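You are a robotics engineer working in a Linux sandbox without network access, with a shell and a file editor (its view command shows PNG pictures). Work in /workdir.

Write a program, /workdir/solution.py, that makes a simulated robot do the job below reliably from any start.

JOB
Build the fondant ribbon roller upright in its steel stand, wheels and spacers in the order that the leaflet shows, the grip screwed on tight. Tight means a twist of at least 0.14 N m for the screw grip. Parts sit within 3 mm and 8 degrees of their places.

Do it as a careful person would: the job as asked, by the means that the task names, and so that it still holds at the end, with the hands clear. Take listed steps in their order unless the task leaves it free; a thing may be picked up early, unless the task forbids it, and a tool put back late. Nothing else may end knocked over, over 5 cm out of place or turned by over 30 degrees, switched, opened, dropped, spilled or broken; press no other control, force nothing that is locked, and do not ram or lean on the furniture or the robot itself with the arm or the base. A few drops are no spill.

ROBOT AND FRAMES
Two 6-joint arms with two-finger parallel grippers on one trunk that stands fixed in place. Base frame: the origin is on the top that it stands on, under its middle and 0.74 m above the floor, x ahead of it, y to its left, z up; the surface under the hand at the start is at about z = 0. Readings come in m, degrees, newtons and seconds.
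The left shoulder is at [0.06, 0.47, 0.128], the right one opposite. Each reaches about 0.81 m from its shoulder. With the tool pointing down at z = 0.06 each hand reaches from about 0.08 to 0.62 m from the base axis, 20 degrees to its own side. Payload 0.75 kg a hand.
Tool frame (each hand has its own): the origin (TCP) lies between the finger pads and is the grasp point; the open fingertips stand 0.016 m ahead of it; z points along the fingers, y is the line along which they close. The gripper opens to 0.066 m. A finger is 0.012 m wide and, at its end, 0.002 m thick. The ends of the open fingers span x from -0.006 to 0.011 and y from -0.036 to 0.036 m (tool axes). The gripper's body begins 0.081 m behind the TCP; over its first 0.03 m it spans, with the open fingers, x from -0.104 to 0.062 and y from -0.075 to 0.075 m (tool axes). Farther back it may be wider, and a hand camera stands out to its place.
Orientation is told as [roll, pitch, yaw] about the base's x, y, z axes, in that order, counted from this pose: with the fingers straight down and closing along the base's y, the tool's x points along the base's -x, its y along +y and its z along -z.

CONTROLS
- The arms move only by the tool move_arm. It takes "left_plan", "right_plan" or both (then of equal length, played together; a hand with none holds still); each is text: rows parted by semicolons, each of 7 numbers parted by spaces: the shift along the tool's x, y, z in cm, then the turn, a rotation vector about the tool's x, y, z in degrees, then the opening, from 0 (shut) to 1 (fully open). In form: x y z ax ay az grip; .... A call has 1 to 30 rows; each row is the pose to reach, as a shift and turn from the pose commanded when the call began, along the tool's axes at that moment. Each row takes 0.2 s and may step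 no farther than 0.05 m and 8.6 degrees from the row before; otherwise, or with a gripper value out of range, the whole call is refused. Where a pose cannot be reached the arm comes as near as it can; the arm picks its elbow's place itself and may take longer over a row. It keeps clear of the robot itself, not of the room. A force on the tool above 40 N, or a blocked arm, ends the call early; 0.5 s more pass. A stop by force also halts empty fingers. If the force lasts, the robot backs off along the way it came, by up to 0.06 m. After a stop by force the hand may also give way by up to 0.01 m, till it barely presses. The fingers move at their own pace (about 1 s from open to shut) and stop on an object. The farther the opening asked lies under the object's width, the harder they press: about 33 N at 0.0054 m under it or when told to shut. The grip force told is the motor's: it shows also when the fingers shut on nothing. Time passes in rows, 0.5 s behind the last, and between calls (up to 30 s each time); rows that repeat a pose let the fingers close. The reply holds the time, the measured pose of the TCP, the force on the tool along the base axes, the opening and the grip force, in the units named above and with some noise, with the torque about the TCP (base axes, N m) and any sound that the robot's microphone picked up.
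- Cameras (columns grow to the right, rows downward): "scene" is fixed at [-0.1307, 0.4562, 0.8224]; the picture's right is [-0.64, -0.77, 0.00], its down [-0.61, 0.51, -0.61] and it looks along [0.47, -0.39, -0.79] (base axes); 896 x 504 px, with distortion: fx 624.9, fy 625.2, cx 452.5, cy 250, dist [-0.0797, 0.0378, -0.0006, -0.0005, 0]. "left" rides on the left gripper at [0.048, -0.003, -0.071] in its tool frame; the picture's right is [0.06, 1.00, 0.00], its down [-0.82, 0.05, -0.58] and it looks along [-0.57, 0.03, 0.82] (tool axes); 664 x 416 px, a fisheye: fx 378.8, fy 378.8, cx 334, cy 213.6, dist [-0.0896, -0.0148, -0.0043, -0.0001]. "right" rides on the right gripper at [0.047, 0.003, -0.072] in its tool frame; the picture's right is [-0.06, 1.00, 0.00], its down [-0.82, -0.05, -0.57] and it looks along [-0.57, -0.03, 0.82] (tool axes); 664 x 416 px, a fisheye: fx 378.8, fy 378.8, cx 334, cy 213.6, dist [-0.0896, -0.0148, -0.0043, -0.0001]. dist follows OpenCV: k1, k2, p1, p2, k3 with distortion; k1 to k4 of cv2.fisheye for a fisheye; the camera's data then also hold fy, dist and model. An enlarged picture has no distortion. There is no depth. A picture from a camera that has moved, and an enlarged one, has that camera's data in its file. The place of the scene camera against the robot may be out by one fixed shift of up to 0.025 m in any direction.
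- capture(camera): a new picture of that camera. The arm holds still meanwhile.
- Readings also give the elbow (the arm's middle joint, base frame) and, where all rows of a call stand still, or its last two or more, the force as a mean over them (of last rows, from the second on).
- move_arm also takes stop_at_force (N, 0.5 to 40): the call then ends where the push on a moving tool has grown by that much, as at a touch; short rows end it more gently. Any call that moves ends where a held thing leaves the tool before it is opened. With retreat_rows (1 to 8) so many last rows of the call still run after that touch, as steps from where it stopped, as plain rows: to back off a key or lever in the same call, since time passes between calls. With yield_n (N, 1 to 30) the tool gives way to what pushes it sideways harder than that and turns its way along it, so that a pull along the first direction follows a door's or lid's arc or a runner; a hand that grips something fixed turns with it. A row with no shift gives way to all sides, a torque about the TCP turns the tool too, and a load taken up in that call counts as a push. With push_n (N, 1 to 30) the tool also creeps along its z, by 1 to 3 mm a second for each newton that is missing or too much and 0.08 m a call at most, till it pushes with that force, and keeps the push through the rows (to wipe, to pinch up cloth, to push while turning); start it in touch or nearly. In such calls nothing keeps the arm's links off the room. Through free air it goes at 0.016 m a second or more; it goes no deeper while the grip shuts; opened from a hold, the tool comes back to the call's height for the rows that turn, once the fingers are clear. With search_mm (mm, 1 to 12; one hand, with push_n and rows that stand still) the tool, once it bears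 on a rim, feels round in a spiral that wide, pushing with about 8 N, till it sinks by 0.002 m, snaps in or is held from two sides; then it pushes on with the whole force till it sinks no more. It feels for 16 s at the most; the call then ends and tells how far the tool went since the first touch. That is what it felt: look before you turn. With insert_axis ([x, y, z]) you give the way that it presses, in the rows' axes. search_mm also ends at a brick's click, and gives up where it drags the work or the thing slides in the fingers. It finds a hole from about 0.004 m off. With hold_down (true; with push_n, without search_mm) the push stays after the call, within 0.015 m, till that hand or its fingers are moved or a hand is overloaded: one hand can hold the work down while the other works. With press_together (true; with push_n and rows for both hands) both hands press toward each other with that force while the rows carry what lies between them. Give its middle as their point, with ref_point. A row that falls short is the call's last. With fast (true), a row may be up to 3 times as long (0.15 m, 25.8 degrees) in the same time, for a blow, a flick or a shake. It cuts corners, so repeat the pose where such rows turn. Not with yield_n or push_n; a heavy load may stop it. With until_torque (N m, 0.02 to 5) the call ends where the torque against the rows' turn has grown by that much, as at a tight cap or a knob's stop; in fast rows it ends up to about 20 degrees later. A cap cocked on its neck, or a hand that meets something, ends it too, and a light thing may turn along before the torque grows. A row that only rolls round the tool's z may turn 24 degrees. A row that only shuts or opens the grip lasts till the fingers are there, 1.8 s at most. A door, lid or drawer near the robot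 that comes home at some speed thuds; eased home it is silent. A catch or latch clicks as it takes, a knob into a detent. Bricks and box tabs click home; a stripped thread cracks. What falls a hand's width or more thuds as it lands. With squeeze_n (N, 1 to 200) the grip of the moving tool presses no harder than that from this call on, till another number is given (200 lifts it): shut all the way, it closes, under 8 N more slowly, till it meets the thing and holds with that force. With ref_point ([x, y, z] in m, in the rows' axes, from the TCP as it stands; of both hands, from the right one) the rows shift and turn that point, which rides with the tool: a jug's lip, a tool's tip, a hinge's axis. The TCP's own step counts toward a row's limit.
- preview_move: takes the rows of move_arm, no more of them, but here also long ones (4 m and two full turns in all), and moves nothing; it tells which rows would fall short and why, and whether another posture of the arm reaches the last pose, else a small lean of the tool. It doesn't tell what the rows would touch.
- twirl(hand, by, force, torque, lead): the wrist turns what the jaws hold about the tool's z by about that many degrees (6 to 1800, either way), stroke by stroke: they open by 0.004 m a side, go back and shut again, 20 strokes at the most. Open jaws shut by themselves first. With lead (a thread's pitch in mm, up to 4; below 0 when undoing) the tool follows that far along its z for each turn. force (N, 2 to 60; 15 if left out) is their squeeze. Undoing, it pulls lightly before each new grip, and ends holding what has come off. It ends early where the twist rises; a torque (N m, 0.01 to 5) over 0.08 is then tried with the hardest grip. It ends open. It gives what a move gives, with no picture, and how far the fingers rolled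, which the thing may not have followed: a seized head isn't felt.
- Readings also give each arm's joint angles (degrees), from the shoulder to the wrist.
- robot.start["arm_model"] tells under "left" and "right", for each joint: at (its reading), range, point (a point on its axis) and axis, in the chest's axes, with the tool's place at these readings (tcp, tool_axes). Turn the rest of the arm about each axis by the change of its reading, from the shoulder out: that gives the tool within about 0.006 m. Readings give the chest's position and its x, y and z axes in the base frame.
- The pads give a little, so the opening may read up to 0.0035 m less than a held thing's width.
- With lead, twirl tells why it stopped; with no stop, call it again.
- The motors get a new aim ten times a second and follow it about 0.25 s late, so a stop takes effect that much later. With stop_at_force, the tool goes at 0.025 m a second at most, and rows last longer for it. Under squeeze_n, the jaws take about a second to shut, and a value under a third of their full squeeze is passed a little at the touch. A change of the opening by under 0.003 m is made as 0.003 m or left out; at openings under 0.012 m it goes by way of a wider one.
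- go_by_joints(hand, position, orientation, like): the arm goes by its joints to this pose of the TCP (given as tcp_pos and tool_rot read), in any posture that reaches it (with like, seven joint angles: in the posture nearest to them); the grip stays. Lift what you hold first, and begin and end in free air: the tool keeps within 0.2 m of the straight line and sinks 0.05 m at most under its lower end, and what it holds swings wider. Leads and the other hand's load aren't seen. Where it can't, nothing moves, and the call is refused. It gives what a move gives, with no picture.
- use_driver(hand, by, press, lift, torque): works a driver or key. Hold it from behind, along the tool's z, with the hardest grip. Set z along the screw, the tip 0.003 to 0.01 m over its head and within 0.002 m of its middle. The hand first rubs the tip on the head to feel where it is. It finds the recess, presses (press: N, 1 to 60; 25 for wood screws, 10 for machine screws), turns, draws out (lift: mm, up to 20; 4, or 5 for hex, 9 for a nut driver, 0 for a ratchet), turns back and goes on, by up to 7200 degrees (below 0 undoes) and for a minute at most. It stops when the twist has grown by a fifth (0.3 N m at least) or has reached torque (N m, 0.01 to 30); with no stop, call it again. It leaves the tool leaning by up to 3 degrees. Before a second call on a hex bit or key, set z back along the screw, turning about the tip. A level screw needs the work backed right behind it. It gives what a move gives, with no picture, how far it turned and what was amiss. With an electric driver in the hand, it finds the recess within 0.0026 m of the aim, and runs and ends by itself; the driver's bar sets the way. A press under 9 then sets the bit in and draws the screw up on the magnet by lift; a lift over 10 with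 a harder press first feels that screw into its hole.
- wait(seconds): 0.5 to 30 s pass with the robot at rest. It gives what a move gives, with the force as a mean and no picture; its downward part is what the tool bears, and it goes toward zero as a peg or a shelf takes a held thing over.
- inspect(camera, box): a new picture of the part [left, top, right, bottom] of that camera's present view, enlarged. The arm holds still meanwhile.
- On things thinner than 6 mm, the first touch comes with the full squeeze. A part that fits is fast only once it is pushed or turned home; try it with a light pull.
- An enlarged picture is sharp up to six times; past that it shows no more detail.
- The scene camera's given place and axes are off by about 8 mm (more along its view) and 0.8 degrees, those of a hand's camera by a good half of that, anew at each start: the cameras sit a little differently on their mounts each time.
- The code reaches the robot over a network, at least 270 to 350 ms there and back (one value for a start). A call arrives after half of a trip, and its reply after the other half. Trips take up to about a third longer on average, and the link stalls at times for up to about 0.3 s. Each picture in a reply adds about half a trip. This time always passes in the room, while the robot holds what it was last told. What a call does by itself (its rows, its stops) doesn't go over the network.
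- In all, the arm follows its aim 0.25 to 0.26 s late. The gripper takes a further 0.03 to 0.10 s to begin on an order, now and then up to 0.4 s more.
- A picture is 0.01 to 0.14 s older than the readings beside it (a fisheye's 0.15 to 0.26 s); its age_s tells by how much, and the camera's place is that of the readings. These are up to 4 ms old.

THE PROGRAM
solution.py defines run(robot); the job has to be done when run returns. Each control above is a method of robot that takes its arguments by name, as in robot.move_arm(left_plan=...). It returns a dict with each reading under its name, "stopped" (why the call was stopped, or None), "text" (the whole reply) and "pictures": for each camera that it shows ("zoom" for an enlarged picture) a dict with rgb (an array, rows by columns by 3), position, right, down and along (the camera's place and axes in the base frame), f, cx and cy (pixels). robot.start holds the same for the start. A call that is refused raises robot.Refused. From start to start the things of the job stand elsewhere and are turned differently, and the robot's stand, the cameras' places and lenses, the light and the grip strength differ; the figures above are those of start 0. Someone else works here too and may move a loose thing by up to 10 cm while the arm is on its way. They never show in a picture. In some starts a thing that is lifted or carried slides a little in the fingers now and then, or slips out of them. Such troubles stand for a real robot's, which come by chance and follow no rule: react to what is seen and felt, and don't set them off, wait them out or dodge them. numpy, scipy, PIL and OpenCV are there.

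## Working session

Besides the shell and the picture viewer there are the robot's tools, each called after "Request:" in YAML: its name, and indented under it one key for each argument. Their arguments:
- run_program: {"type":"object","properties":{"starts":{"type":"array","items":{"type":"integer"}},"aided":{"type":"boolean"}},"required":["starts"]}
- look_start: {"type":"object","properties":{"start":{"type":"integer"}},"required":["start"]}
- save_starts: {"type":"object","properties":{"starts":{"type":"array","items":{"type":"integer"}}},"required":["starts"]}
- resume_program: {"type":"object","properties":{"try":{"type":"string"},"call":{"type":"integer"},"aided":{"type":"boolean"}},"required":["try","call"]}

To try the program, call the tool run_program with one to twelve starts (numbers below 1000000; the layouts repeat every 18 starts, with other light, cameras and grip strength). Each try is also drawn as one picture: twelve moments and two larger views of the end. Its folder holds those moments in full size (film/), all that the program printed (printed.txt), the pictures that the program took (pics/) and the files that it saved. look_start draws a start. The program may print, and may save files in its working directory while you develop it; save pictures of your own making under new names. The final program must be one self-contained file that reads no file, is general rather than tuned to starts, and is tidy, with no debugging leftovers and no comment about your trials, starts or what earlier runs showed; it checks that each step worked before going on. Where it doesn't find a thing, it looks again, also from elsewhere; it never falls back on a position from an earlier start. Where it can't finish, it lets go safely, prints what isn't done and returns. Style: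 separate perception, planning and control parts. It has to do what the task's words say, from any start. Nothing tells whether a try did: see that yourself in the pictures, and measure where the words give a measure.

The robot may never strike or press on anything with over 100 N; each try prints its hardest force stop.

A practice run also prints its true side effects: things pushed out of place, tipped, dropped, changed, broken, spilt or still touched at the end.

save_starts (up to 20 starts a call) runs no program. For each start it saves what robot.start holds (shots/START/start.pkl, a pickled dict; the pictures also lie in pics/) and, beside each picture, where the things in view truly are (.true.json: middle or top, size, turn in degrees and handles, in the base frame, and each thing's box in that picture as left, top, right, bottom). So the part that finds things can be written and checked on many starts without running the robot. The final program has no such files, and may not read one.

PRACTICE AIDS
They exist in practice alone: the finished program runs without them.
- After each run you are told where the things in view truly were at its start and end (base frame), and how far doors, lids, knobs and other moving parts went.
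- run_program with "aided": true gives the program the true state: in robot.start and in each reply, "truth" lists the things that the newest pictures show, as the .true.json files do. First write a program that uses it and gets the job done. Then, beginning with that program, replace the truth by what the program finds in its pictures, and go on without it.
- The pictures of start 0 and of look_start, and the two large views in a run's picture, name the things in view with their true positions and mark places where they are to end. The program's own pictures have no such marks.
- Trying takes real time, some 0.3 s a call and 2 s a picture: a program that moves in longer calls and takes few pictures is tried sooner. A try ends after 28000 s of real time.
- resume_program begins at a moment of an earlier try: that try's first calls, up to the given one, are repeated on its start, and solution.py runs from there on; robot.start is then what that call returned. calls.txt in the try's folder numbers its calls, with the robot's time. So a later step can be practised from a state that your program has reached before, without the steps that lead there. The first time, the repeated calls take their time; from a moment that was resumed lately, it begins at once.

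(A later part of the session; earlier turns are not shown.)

```bash
mkdir -p /workdir/dev && cd /workdir/dev && cat > camlib.py <<'EOF'
import numpy as np, cv2, json
from scipy.spatial.transform import Rotation as Rot
from PIL import Image
class Cam:
    def __init__(s,p):
        s.pos=np.array(p['position'],float)
        R=np.array([p['right'],p['down'],p['along']],float).T
        u,_,vt=np.linalg.svd(R); s.R=u@vt
        s.f=p['f']; s.fy=p.get('fy',p['f']); s.cx=p['cx']; s.cy=p['cy']; s.model=p.get('model'); s.dist=np.array(p.get('dist',[0,0,0,0,0]),float)
        s.rgb=p.get('rgb')
    def proj_cam(s,X):
        X=np.asarray(X,float); x=X[...,0]/X[...,2]; y=X[...,1]/X[...,2]
        if s.model=='fisheye':
            r=np.hypot(X[...,0],X[...,1]); th=np.arctan2(r,X[...,2]); k=s.dist
            td=th*(1+k[0]*th**2+k[1]*th**4+k[2]*th**6+k[3]*th**8)
            x=X[...,0]/np.maximum(r,1e-12)*td; y=X[...,1]/np.maximum(r,1e-12)*td
        elif s.model=='radial':
            k1,k2,p1,p2,k3=s.dist; r2=x*x+y*y; g=1+k1*r2+k2*r2**2+k3*r2**3
            x,y=x*g+2*p1*x*y+p2*(r2+2*x*x), y*g+p1*(r2+2*y*y)+2*p2*x*y
        return np.stack([s.f*x+s.cx,s.fy*y+s.cy],-1)
    def proj(s,P): return s.proj_cam((np.asarray(P,float)-s.pos)@s.R)
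    def rays_cam(s,uv):
        uv=np.asarray(uv,float); sh=uv.shape
        x=(uv[...,0]-s.cx)/s.f; y=(uv[...,1]-s.cy)/s.fy
        if s.model=='fisheye':
            td=np.hypot(x,y); th=td.copy(); k=s.dist
            for _ in range(8):
                g=th*(1+k[0]*th**2+k[1]*th**4+k[2]*th**6+k[3]*th**8)-td
                th=th-g/np.maximum(1+3*k[0]*th**2+5*k[1]*th**4+7*k[2]*th**6+9*k[3]*th**8,0.1)
            q=np.sin(th)/np.maximum(td,1e-12)
            return np.stack([x*q,y*q,np.cos(th)],-1)
        if s.model=='radial':
            u=cv2.undistortPoints(np.stack([x,y],-1).reshape(-1,1,2),np.eye(3),s.dist).reshape(sh); x,y=u[...,0],u[...,1]
        d=np.stack([x,y,np.ones_like(x)],-1); return d/np.linalg.norm(d,axis=-1,keepdims=True)
    def rays(s,uv): return s.rays_cam(uv)@s.R.T
    def hit(s,uv,z):
        d=s.rays(uv); return s.pos+d*((z-s.pos[2])/d[...,2])[...,None]
def load(path):
    p=json.load(open(path[:-4]+'.json')); p['rgb']=np.array(Image.open(path).convert('RGB')); return Cam(p)
def ortho(c,z,x0,x1,y0,y1,res):
    X,Y=np.meshgrid(np.arange(x1,x0,-res),np.arange(y1,y0,-res),indexing='ij')
    uv=c.proj(np.stack([X,Y,np.full_like(X,z)],-1)).astype(np.float32)
    return cv2.remap(c.rgb,uv[...,0],uv[...,1],cv2.INTER_LINEAR)
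EOF
cat > o1.py <<'EOF'
from camlib import *
from scipy.optimize import least_squares
ims=[]
for s in range(18):
    c=load(f'../shots/{s}/pics/000_scene.png'); T=json.load(open(f'../shots/{s}/pics/000_scene.true.json'))['things']
    T=[t for t in T if 'box' in t and any(k in t['name'] for k in ('wheel','spacer','washer')) and 'board' not in t['name']]
    P=np.array([t['centre'] for t in T]); U=np.array([[(t['box'][0]+t['box'][2])/2,(t['box'][1]+t['box'][3])/2] for t in T])
    R0=c.R.copy();p0=c.pos.copy()
    off=np.median(c.hit(U,0.023)-P,0)
    def f(x):
        c.R=Rot.from_rotvec(x[:3]).as_matrix()@R0; c.pos=p0+x[3:]
        return np.r_[(c.proj(P)-U).ravel(),x[:3]/0.02,x[3:]/0.02]
    x=least_squares(f,np.zeros(6)).x; f(x)
    print(s,np.round(off,3),np.round(np.degrees(x[:3]),1),np.round(x[3:],3))
    im=ortho(c,0.04,-0.1,0.6,-0.45,0.5,0.0016).copy()
    for gx in np.arange(0,0.61,0.1): cv2.line(im,(0,int((0.6-gx)/0.0016)),(2000,int((0.6-gx)/0.0016)),(0,255,255),1)
    for gy in np.arange(-0.4,0.5,0.1): cv2.line(im,(int((0.5-gy)/0.0016),0),(int((0.5-gy)/0.0016),2000),(255,0,0) if abs(gy)<1e-6 else (0,255,255),1)
    cv2.putText(im,str(s),(5,30),0,1,(255,0,0),2)
    ims.append(im)
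for k in range(2):
    Image.fromarray(np.vstack([np.hstack(ims[k*9+i*3:k*9+i*3+3]) for i in range(3)])).save(f'/tmp/o{k}.png')
EOF
python3 o1.py
```

```text
0 [ 0.02 -0.01  0.  ] [0.  0.  0.1] [-0.015  0.002 -0.011]
1 [ 0.016 -0.007  0.   ] [-0.1  1.   0.4] [-0.006 -0.013 -0.011]
2 [-0.03   0.005  0.   ] [ 0.1 -0.7 -0.4] [ 0.012 -0.005 -0.008]
3 [ 0.004  0.022 -0.   ] [-0.2 -0.4  0. ] [-0.013 -0.014  0.003]
4 [-0.008 -0.006  0.   ] [-0.1 -0.2  0.9] [ 0.006  0.002 -0.009]
5 [ 0.006 -0.009  0.   ] [0.1 0.2 1.2] [-0.002  0.001 -0.004]
6 [ 0.007 -0.005  0.   ] [-0.1  0.   0.2] [-0.003  0.008 -0.002]
7 [-0.011  0.02  -0.   ] [-0.5 -0.4 -0.3] [ 0.002 -0.007 -0.001]
8 [ 0.036  0.    -0.   ] [ 0.1  0.7 -0.4] [-0.009 -0.002  0.003]
9 [-0.006  0.007  0.   ] [0.1 0.1 0. ] [ 0.011 -0.003 -0.007]
10 [-0.024  0.022  0.   ] [-0.4 -0.1 -1. ] [ 0.013 -0.005 -0.004]
11 [-0.007 -0.004  0.   ] [ 0.3 -0.2 -0.4] [-0.007 -0.013  0.004]
12 [ 0.042 -0.009  0.   ] [ 0.   0.8 -0.2] [-0.009 -0.005 -0.005]
13 [-0.007 -0.015  0.   ] [ 0.4 -0.4  0.1] [ 0.002  0.01  -0.005]
14 [0.025 0.007 0.   ] [-0.5  0.8 -0.1] [-0.015 -0.005 -0.007]
15 [ 0.024 -0.002  0.   ] [0.2 0.2 0.5] [-0.013  0.003 -0.01 ]
16 [ 0.023 -0.003 -0.   ] [ 0.1  0.7 -0.2] [-0.012  0.006  0.001]
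17 [ 0.01  -0.021  0.   ] [ 1.   0.3 -1. ] [-0.002  0.011 -0.014]
```

View /tmp/o0.png

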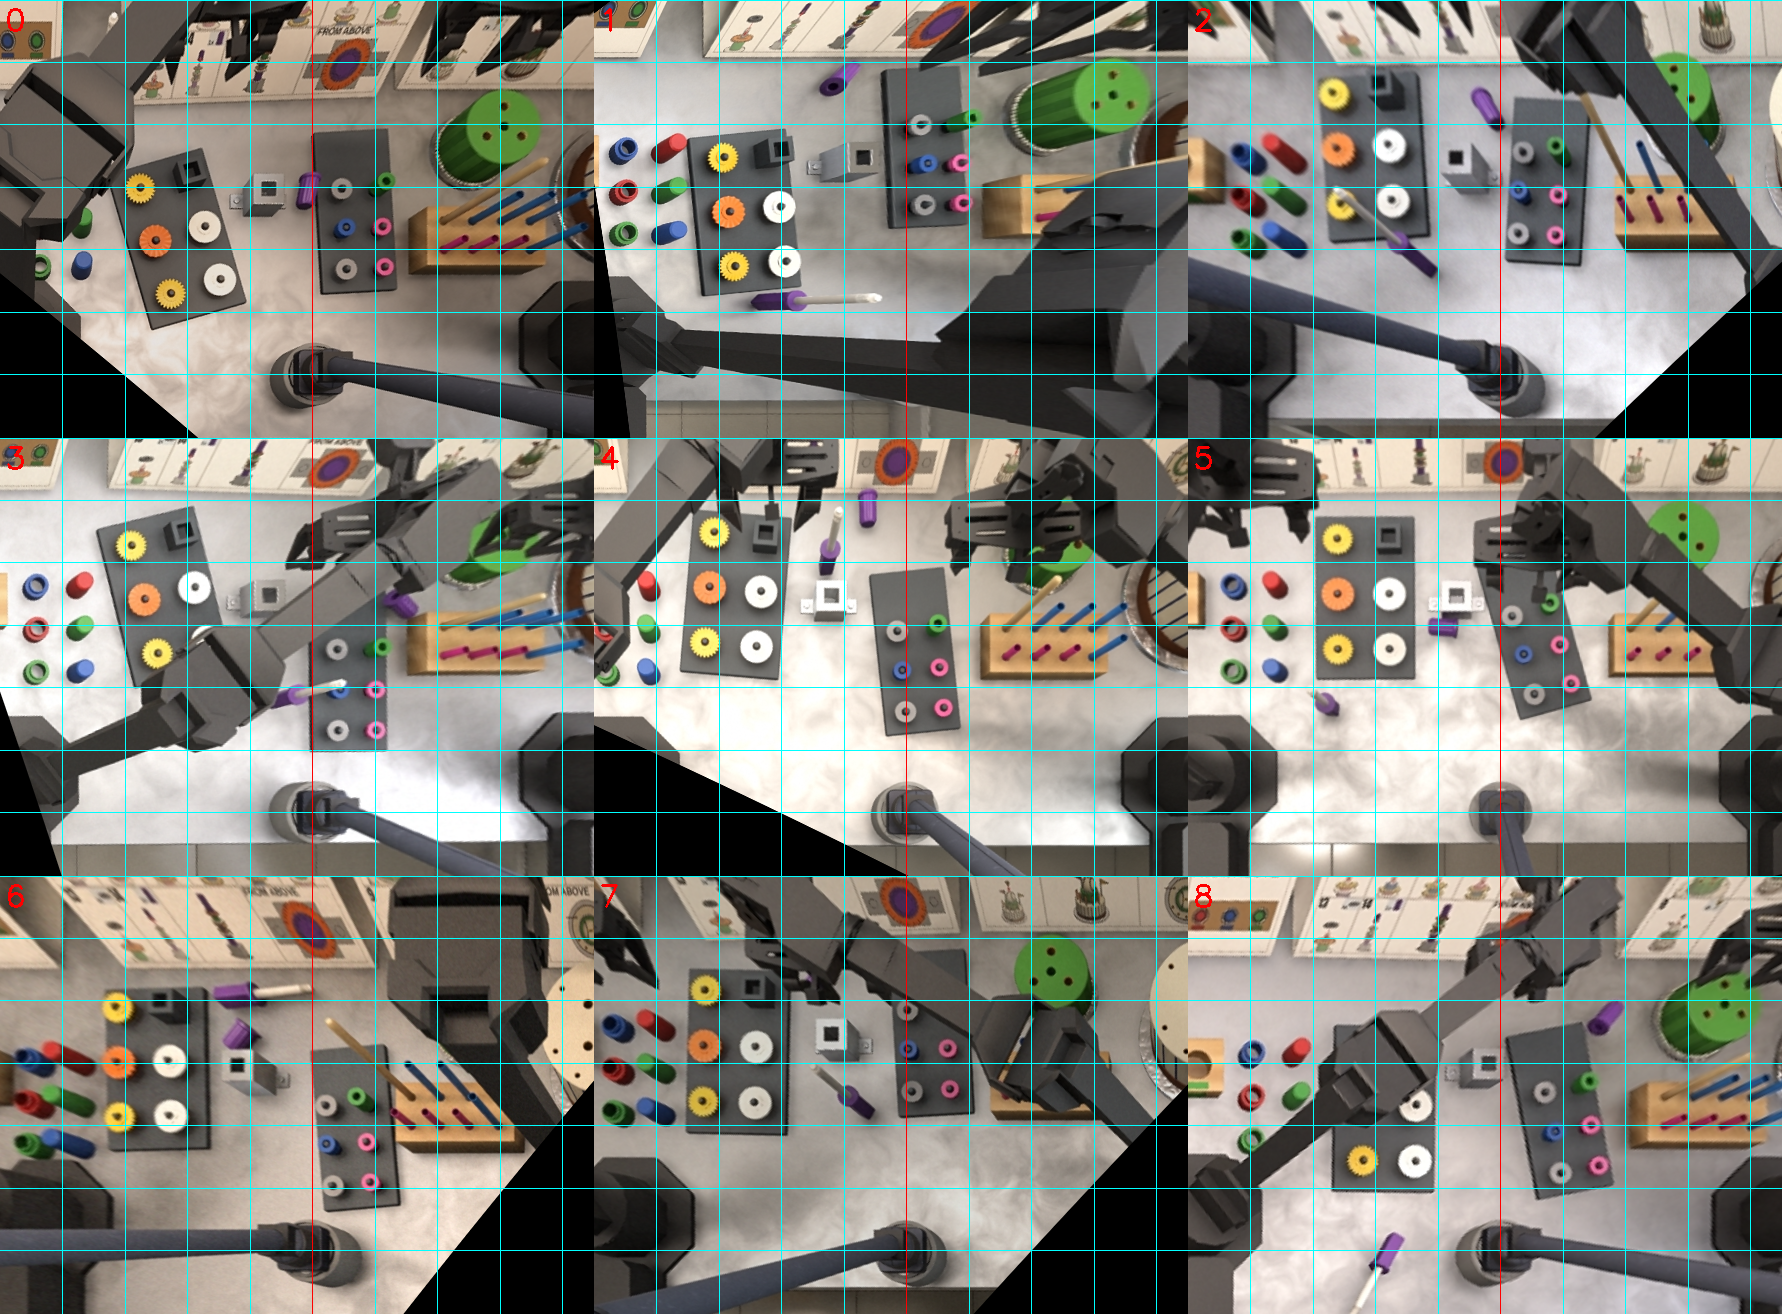

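View /tmp/o1.png

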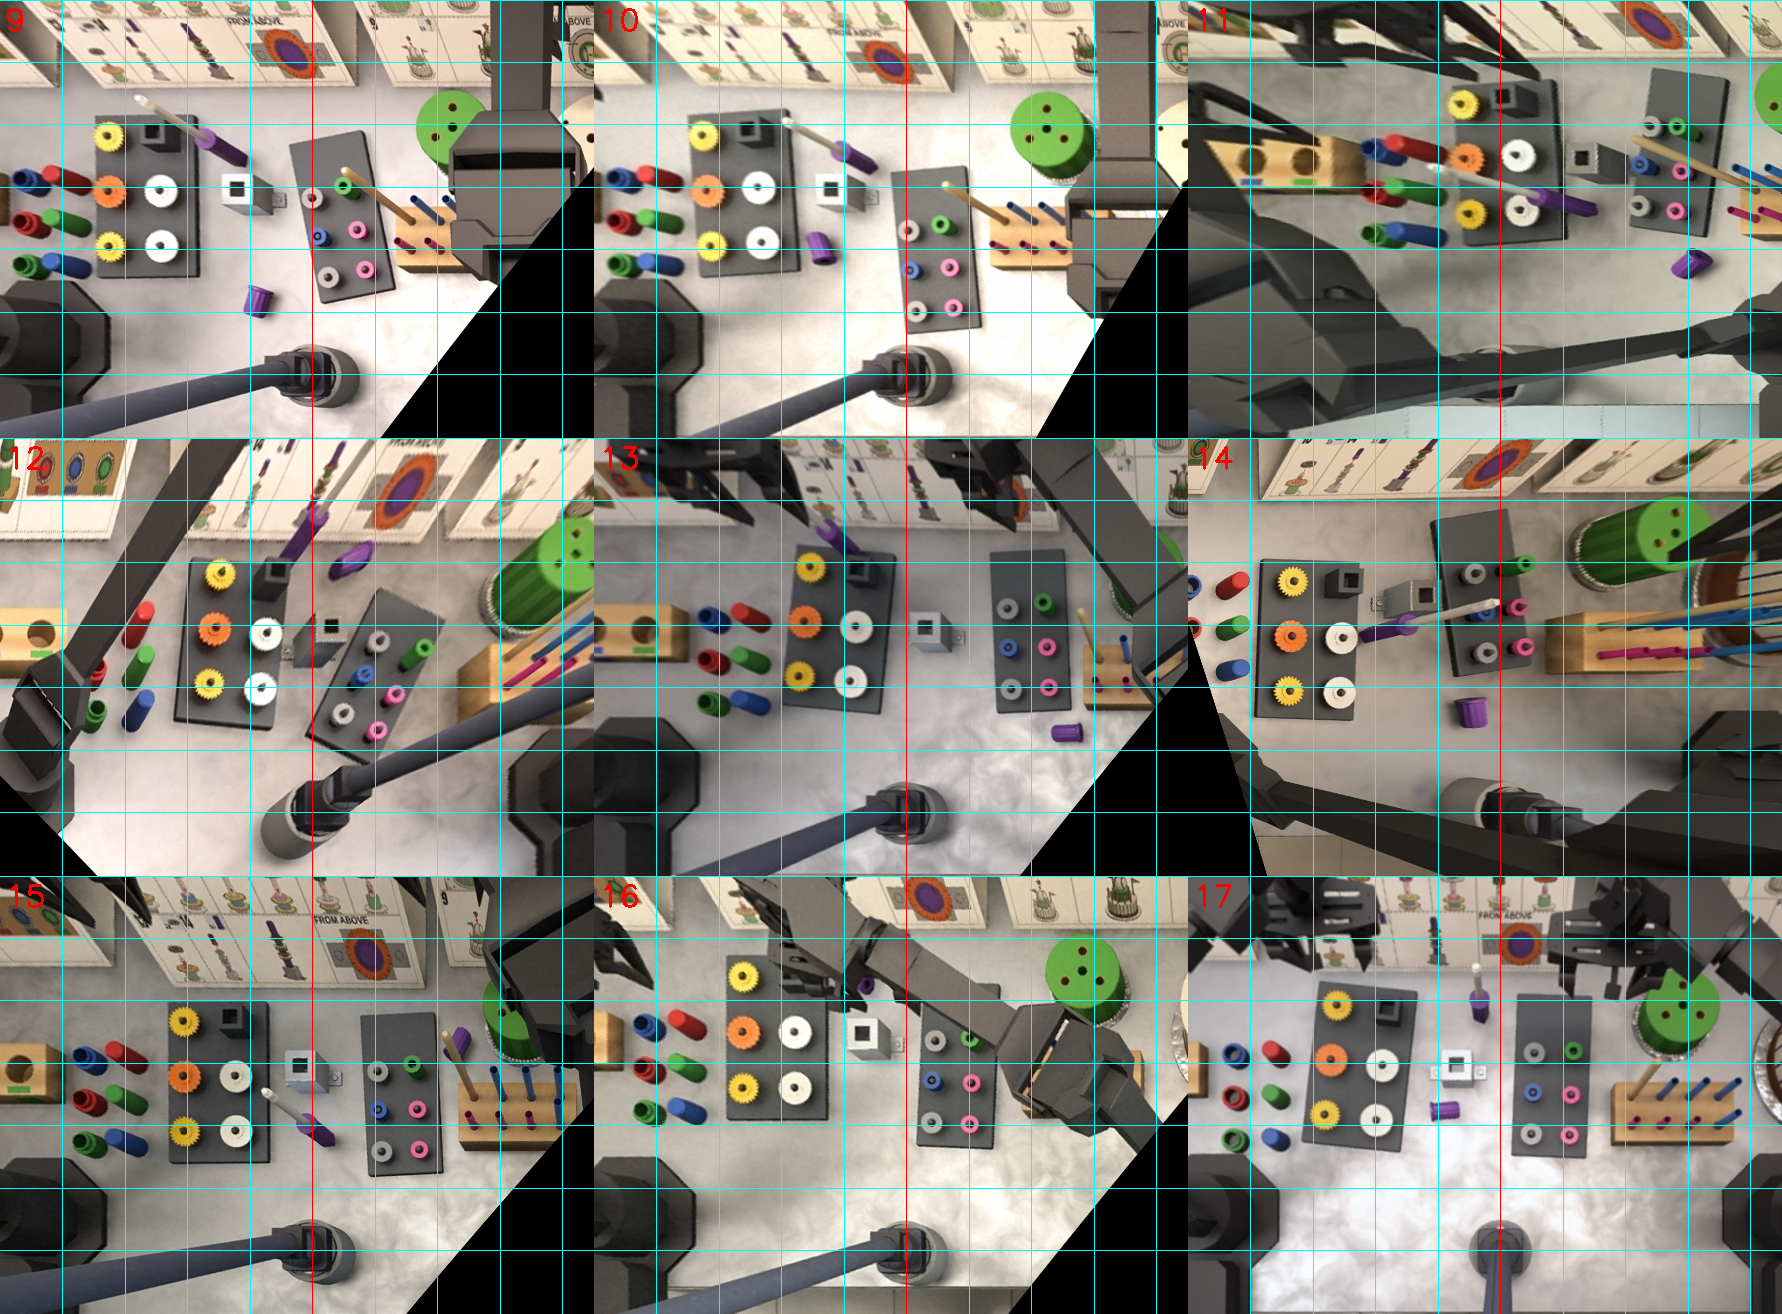

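```bash
cd /workdir/dev && cat > base.py <<'EOF'
import numpy as np, time, pickle, cv2
from scipy.spatial.transform import Rotation as Rot
R0=np.diag([-1.,1.,-1.])
def rot_of(rpy): return Rot.from_euler('xyz',rpy,degrees=True).as_matrix()@R0
def rpy_of(R): return Rot.from_matrix(R@R0).as_euler('xyz',degrees=True)
def rv(v): return Rot.from_rotvec(v).as_matrix()
def pose_R(yaw,tilt=0,side=0):
    return rv([0,0,np.radians(yaw)])@rv([0,-np.radians(tilt),0])@rv([np.radians(side),0,0])@R0
class Rig:
    def __init__(s,robot):
        s.r=robot; s.last=robot.start; s.log=[('start',{},s.strip(robot.start),None)]; s.n=0
        s.cmd={h:s.read(h) for h in ('left','right')}; s.grip={'left':1.,'right':1.}
    def strip(s,r):
        d={k:v for k,v in r.items() if k!='pictures'}
        d['pictures']={c:{k:v for k,v in p.items() if k!='rgb'} for c,p in r.get('pictures',{}).items()}
        return d
    def call(s,name,**kw):
        t=time.time(); r=getattr(s.r,name)(**kw); s.n+=1
        if 'left_tcp_pos' in r: s.last=r
        d=s.strip(r); d['n']=s.n; d['real']=time.time()-t
        s.log.append((name,kw,d,{h:(c[0].copy(),c[1].copy()) for h,c in s.cmd.items()})); return r
    def save(s): pickle.dump(s.log,open('log.pkl','wb'))
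    def read(s,h): return np.array(s.last[h+'_tcp_pos']),rot_of(s.last[h+'_tool_rot'])
    def rows(s,h,poses):
        p0,Ra=s.cmd[h]; out=[]
        for p,R,g in poses:
            d=Ra.T@(p-p0)*100; w=Rot.from_matrix(Ra.T@R).as_rotvec(degrees=True)
            out.append(' '.join('%.4f'%x for x in [*d,*w,g]))
        return '; '.join(out)
    def play(s,plans,**kw):
        n=max(len(v) for v in plans.values())
        plans={h:v+[v[-1]]*(n-len(v)) for h,v in plans.items()}
        for i in range(0,n,30):
            a={h+'_plan':s.rows(h,v[i:i+30]) for h,v in plans.items()}
            for h,v in plans.items():
                s.cmd[h]=v[i:i+30][-1][:2]; s.grip[h]=v[i:i+30][-1][2]
            r=s.call('move_arm',**a,**kw)
            if r['stopped']: print('stopped',r['stopped']); break
        return r
    def line(s,h,p,R=None,g=None,step=0.03,astep=7.,hold=0,frm=None):
        p0,Ra=frm or s.cmd[h]; p=np.array(p,float); R=Ra if R is None else R; g=s.grip[h] if g is None else g
        w=Rot.from_matrix(Ra.T@R).as_rotvec()
        n=max(1,int(np.ceil(max(np.linalg.norm(p-p0)/step,np.degrees(np.linalg.norm(w))/astep))))
        return [(p0+(p-p0)*k/n,Ra@rv(w*k/n),g) for k in range(1,n+1)]+[(p,R,g)]*hold
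    def go(s,h,p,R=None,g=None,step=0.03,astep=7.,hold=0,**kw):
        return s.play({h:s.line(h,p,R,g,step,astep,hold)},**kw)
    def show(s,h,tag=''):
        p,R=s.read(h); pc,Rc=s.cmd[h]
        print(tag,'t',s.last['t'],'err mm',np.round((p-pc)*1e3,1),'deg',np.round(Rot.from_matrix(R@Rc.T).as_rotvec(degrees=True),2),'F',s.last[h+'_contact_force'],'T',s.last[h+'_torque'],'q',s.last[h+'_joint angles'],'gap',s.last[h+'_finger_gap'],s.last[h+'_grip_force'])
EOF
cat > e1.py <<'EOF'
def run(robot):
    g=Rig(robot); h='left'
    P=np.array([0.32,0.18,0.25]); R=pose_R(-45)
    g.go(h,P,R); g.show(h,'arrive')
    for k in (0.5,0.5,2,5): g.call('wait',seconds=k); g.show(h,'wait')
    for ax in ([0,0,1.],[.707,-.707,0],[.707,.707,0]):
        ax=np.array(ax); print('axis',ax)
        for d in list(range(2,13,2))+list(range(10,-13,-2))+list(range(-10,1,2)):
            g.go(h,P+ax*d*1e-3,R); print(d,end=' '); g.show(h)
    for trial in range(4):
        g.go(h,P+np.random.uniform(-.03,.03,3),R); g.go(h,P,R); g.show(h,'plain')
        rows=[]
        for k,a in enumerate(np.linspace(1,0,9)[:-1]):
            rows.append((P+(-1)**k*a*np.array([.006,.004,.008]),R@rv(np.radians([1.5,1.5,1.5])*a*(-1)**k),1.))
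        g.play({h:rows+[(P,R,1.)]}); g.show(h,'dither')
    g.save()
EOF
cat base.py e1.py > ../solution.py
```

```text
(no output)
```

Request:
run_program:
  starts: [9]

```text
start 9: the program ran to its end; ended at 107 s after 89 calls; force stops 0; side effects: none; picture: runs/003_start9/film.png
truly, at the start (base frame, m): roller spindle middle [0.365, 0.149, 0.077], turned -97.0 degrees; washer middle [0.291, 0.012, 0.022], turned -79.0 degrees; edge wheel middle [0.303, 0.259, 0.023], turned -89.0 degrees; narrow spacer middle [0.174, -0.075, 0.023], turned -79.0 degrees; stitch wheel middle [0.212, 0.342, 0.023], turned -89.0 degrees; medium spacer middle [0.227, -0.001, 0.025], turned -79.0 degrees; stitch wheel middle [0.392, 0.344, 0.023], turned -89.0 degrees; narrow spacer middle [0.239, -0.062, 0.023], turned -79.0 degrees; edge wheel middle [0.213, 0.258, 0.023], turned -89.0 degrees; wide spacer middle [0.304, -0.049, 0.03], turned -79.0 degrees; wavy wheel middle [0.302, 0.343, 0.023], turned -89.0 degrees; washer middle [0.162, -0.014, 0.022], turned -79.0 degrees; screw grip middle [0.123, 0.11, 0.015], turned -129.0 degrees; pinstriped tier middle [0.308, -0.49, 0.054], turned -90.0 degrees; cake leaflet middle [0.582, -0.32, 0.133], turned -90.0 degrees; long dowel straw middle [0.246, -0.297, 0.067], turned 90.0 degrees
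truly, at the end (base frame, m): roller spindle middle [0.365, 0.149, 0.077], turned -97.0 degrees; washer middle [0.291, 0.012, 0.022], turned -79.0 degrees; edge wheel middle [0.303, 0.259, 0.023], turned -89.0 degrees; narrow spacer middle [0.174, -0.075, 0.023], turned -79.0 degrees; stitch wheel middle [0.212, 0.342, 0.023], turned -89.0 degrees; medium spacer middle [0.227, -0.001, 0.025], turned -79.0 degrees; stitch wheel middle [0.392, 0.344, 0.023], turned -89.0 degrees; narrow spacer middle [0.239, -0.062, 0.023], turned -79.0 degrees; edge wheel middle [0.213, 0.258, 0.023], turned -89.0 degrees; wide spacer middle [0.304, -0.049, 0.03], turned -79.0 degrees; wavy wheel middle [0.302, 0.343, 0.023], turned -89.0 degrees; washer middle [0.162, -0.014, 0.022], turned -79.0 degrees; screw grip middle [0.123, 0.11, 0.015], turned -129.0 degrees; pinstriped tier middle [0.308, -0.49, 0.054], turned -90.0 degrees; cake leaflet middle [0.582, -0.32, 0.133], turned -90.0 degrees; long dowel straw middle [0.246, -0.297, 0.067], turned 90.0 degrees
] deg [ 0.28 -0.28 -0.1 ] F [-4.7, 5.2, -4.4] T [-0.2, -0.16, -0.03] q [49.6, 6.1, 0.0, 78.0, -0.4, 96.0, 4.4] gap 0.066 0.0
-12  t 81.1 err mm [-0.2  1.2  1.2] deg [ 0.28 -0.28 -0.1 ] F [-2.3, 4.1, -1.8] T [-0.03, -0.01, -0.01] q [50.0, 6.1, 0.0, 78.0, -0.4, 96.0, 4.8] gap 0.066 0.1
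-10  t 82.2 err mm [-1.5 -0.2  1.2] deg [ 0.28 -0.28 -0.  ] F [-3.6, 3.3, -1.8] T [-0.05, -0.04, 0.0] q [50.0, 6.1, 0.0, 78.0, -0.4, 96.0, 4.9] gap 0.066 0.0
-8  t 83.2 err mm [-1.  -0.2  1. ] deg [ 0.28 -0.28 -0.  ] F [-2.8, 1.5, -0.3] T [-0.02, -0.04, 0.05] q [49.6, 6.2, 0.0, 78.0, -0.4, 96.0, 4.6] gap 0.066 0.0
-6  t 84.3 err mm [-1.   0.1  1.1] deg [ 0.28 -0.28 -0.  ] F [-3.5, 3.6, -4.0] T [-0.21, -0.16, 0.01] q [49.3, 6.2, 0.0, 77.9, -0.4, 96.0, 4.2] gap 0.066 0.1
-4  t 85.3 err mm [-0.4 -0.4  1. ] deg [ 0.35 -0.21 -0.  ] F [-4.8, 4.5, -3.4] T [-0.16, -0.18, 0.01] q [49.0, 6.2, 0.0, 77.9, -0.4, 96.0, 3.9] gap 0.066 0.1
-2  t 86.3 err mm [-1.  -1.1  1. ] deg [ 0.28 -0.28 -0.  ] F [-3.9, 4.5, -3.6] T [-0.18, -0.15, 0.04] q [48.8, 6.2, 0.0, 77.9, -0.4, 96.1, 3.7] gap 0.066 0.1
0  t 87.3 err mm [ 0.1 -0.6  1.1] deg [ 0.35 -0.21 -0.  ] F [0.5, -1.1, 1.9] T [0.02, 0.05, 0.03] q [48.4, 6.2, 0.0, 77.8, -0.4, 96.1, 3.3] gap 0.066 0.1
plain t 89.4 err mm [ 0.1  2.  -0.4] deg [ 0.71  0.14 -0.1 ] F [3.5, -3.7, 5.1] T [0.19, 0.2, -0.03] q [48.1, 6.2, 0.0, 78.1, -0.4, 96.3, 2.9] gap 0.066 0.0
dither t 92.0 err mm [ 0.   0.1 -1. ] deg [ 0.49 -0.21 -0.  ] F [-2.9, 3.1, -3.3] T [-0.08, -0.22, 0.03] q [48.3, 6.3, 0.0, 78.2, -0.5, 95.9, 3.3] gap 0.066 0.1
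plain t 94.4 err mm [0.  1.6 0.2] deg [ 0.21 -0.35  0.  ] F [-7.0, 6.9, -4.7] T [-0.17, -0.17, 0.02] q [48.2, 5.8, 0.0, 78.5, -0.4, 95.6, 3.1] gap 0.066 0.1
dither t 97.1 err mm [ 1.1 -0.6 -4.5] deg [ 0.64 -0.07 -0.  ] F [0.8, 0.5, -1.5] T [-0.09, -0.06, -0.02] q [48.3, 6.6, 0.0, 78.4, -0.4, 95.5, 3.2] gap 0.066 0.0
plain t 99.5 err mm [ 1.7 -3.4 -9.7] deg [ 1.27  0.56 -0.11] F [7.5, -9.6, 4.6] T [0.17, 0.11, 0.0] q [48.5, 7.6, 0.0, 78.2, -0.4, 95.7, 3.3] gap 0.066 0.1
dither t 102.2 err mm [ 1.6 -2.1 -7.6] deg [1.13 0.57 0.2 ] F [4.4, -4.3, 1.5] T [0.1, 0.14, -0.02] q [48.3, 7.4, 0.0, 78.0, -0.3, 95.9, 3.4] gap 0.066 0.1
plain t 104.6 err mm [ 0.5  2.6 -0.5] deg [ 0.07 -0.35  0.2 ] F [-5.9, 7.5, -5.5] T [-0.21, -0.19, -0.02] q [48.0, 5.7, 0.0, 78.9, -0.3, 95.3, 3.1] gap 0.066 0.0
dither t 107.2 err mm [ 1.3  1.1 -0.9] deg [ 0.57 -0.14 -0.  ] F [-1.6, 1.0, -0.4] T [0.03, 0.06, -0.02] q [48.1, 6.3, 0.0, 78.1, -0.5, 95.9, 3.1] gap 0.066 0.1
```

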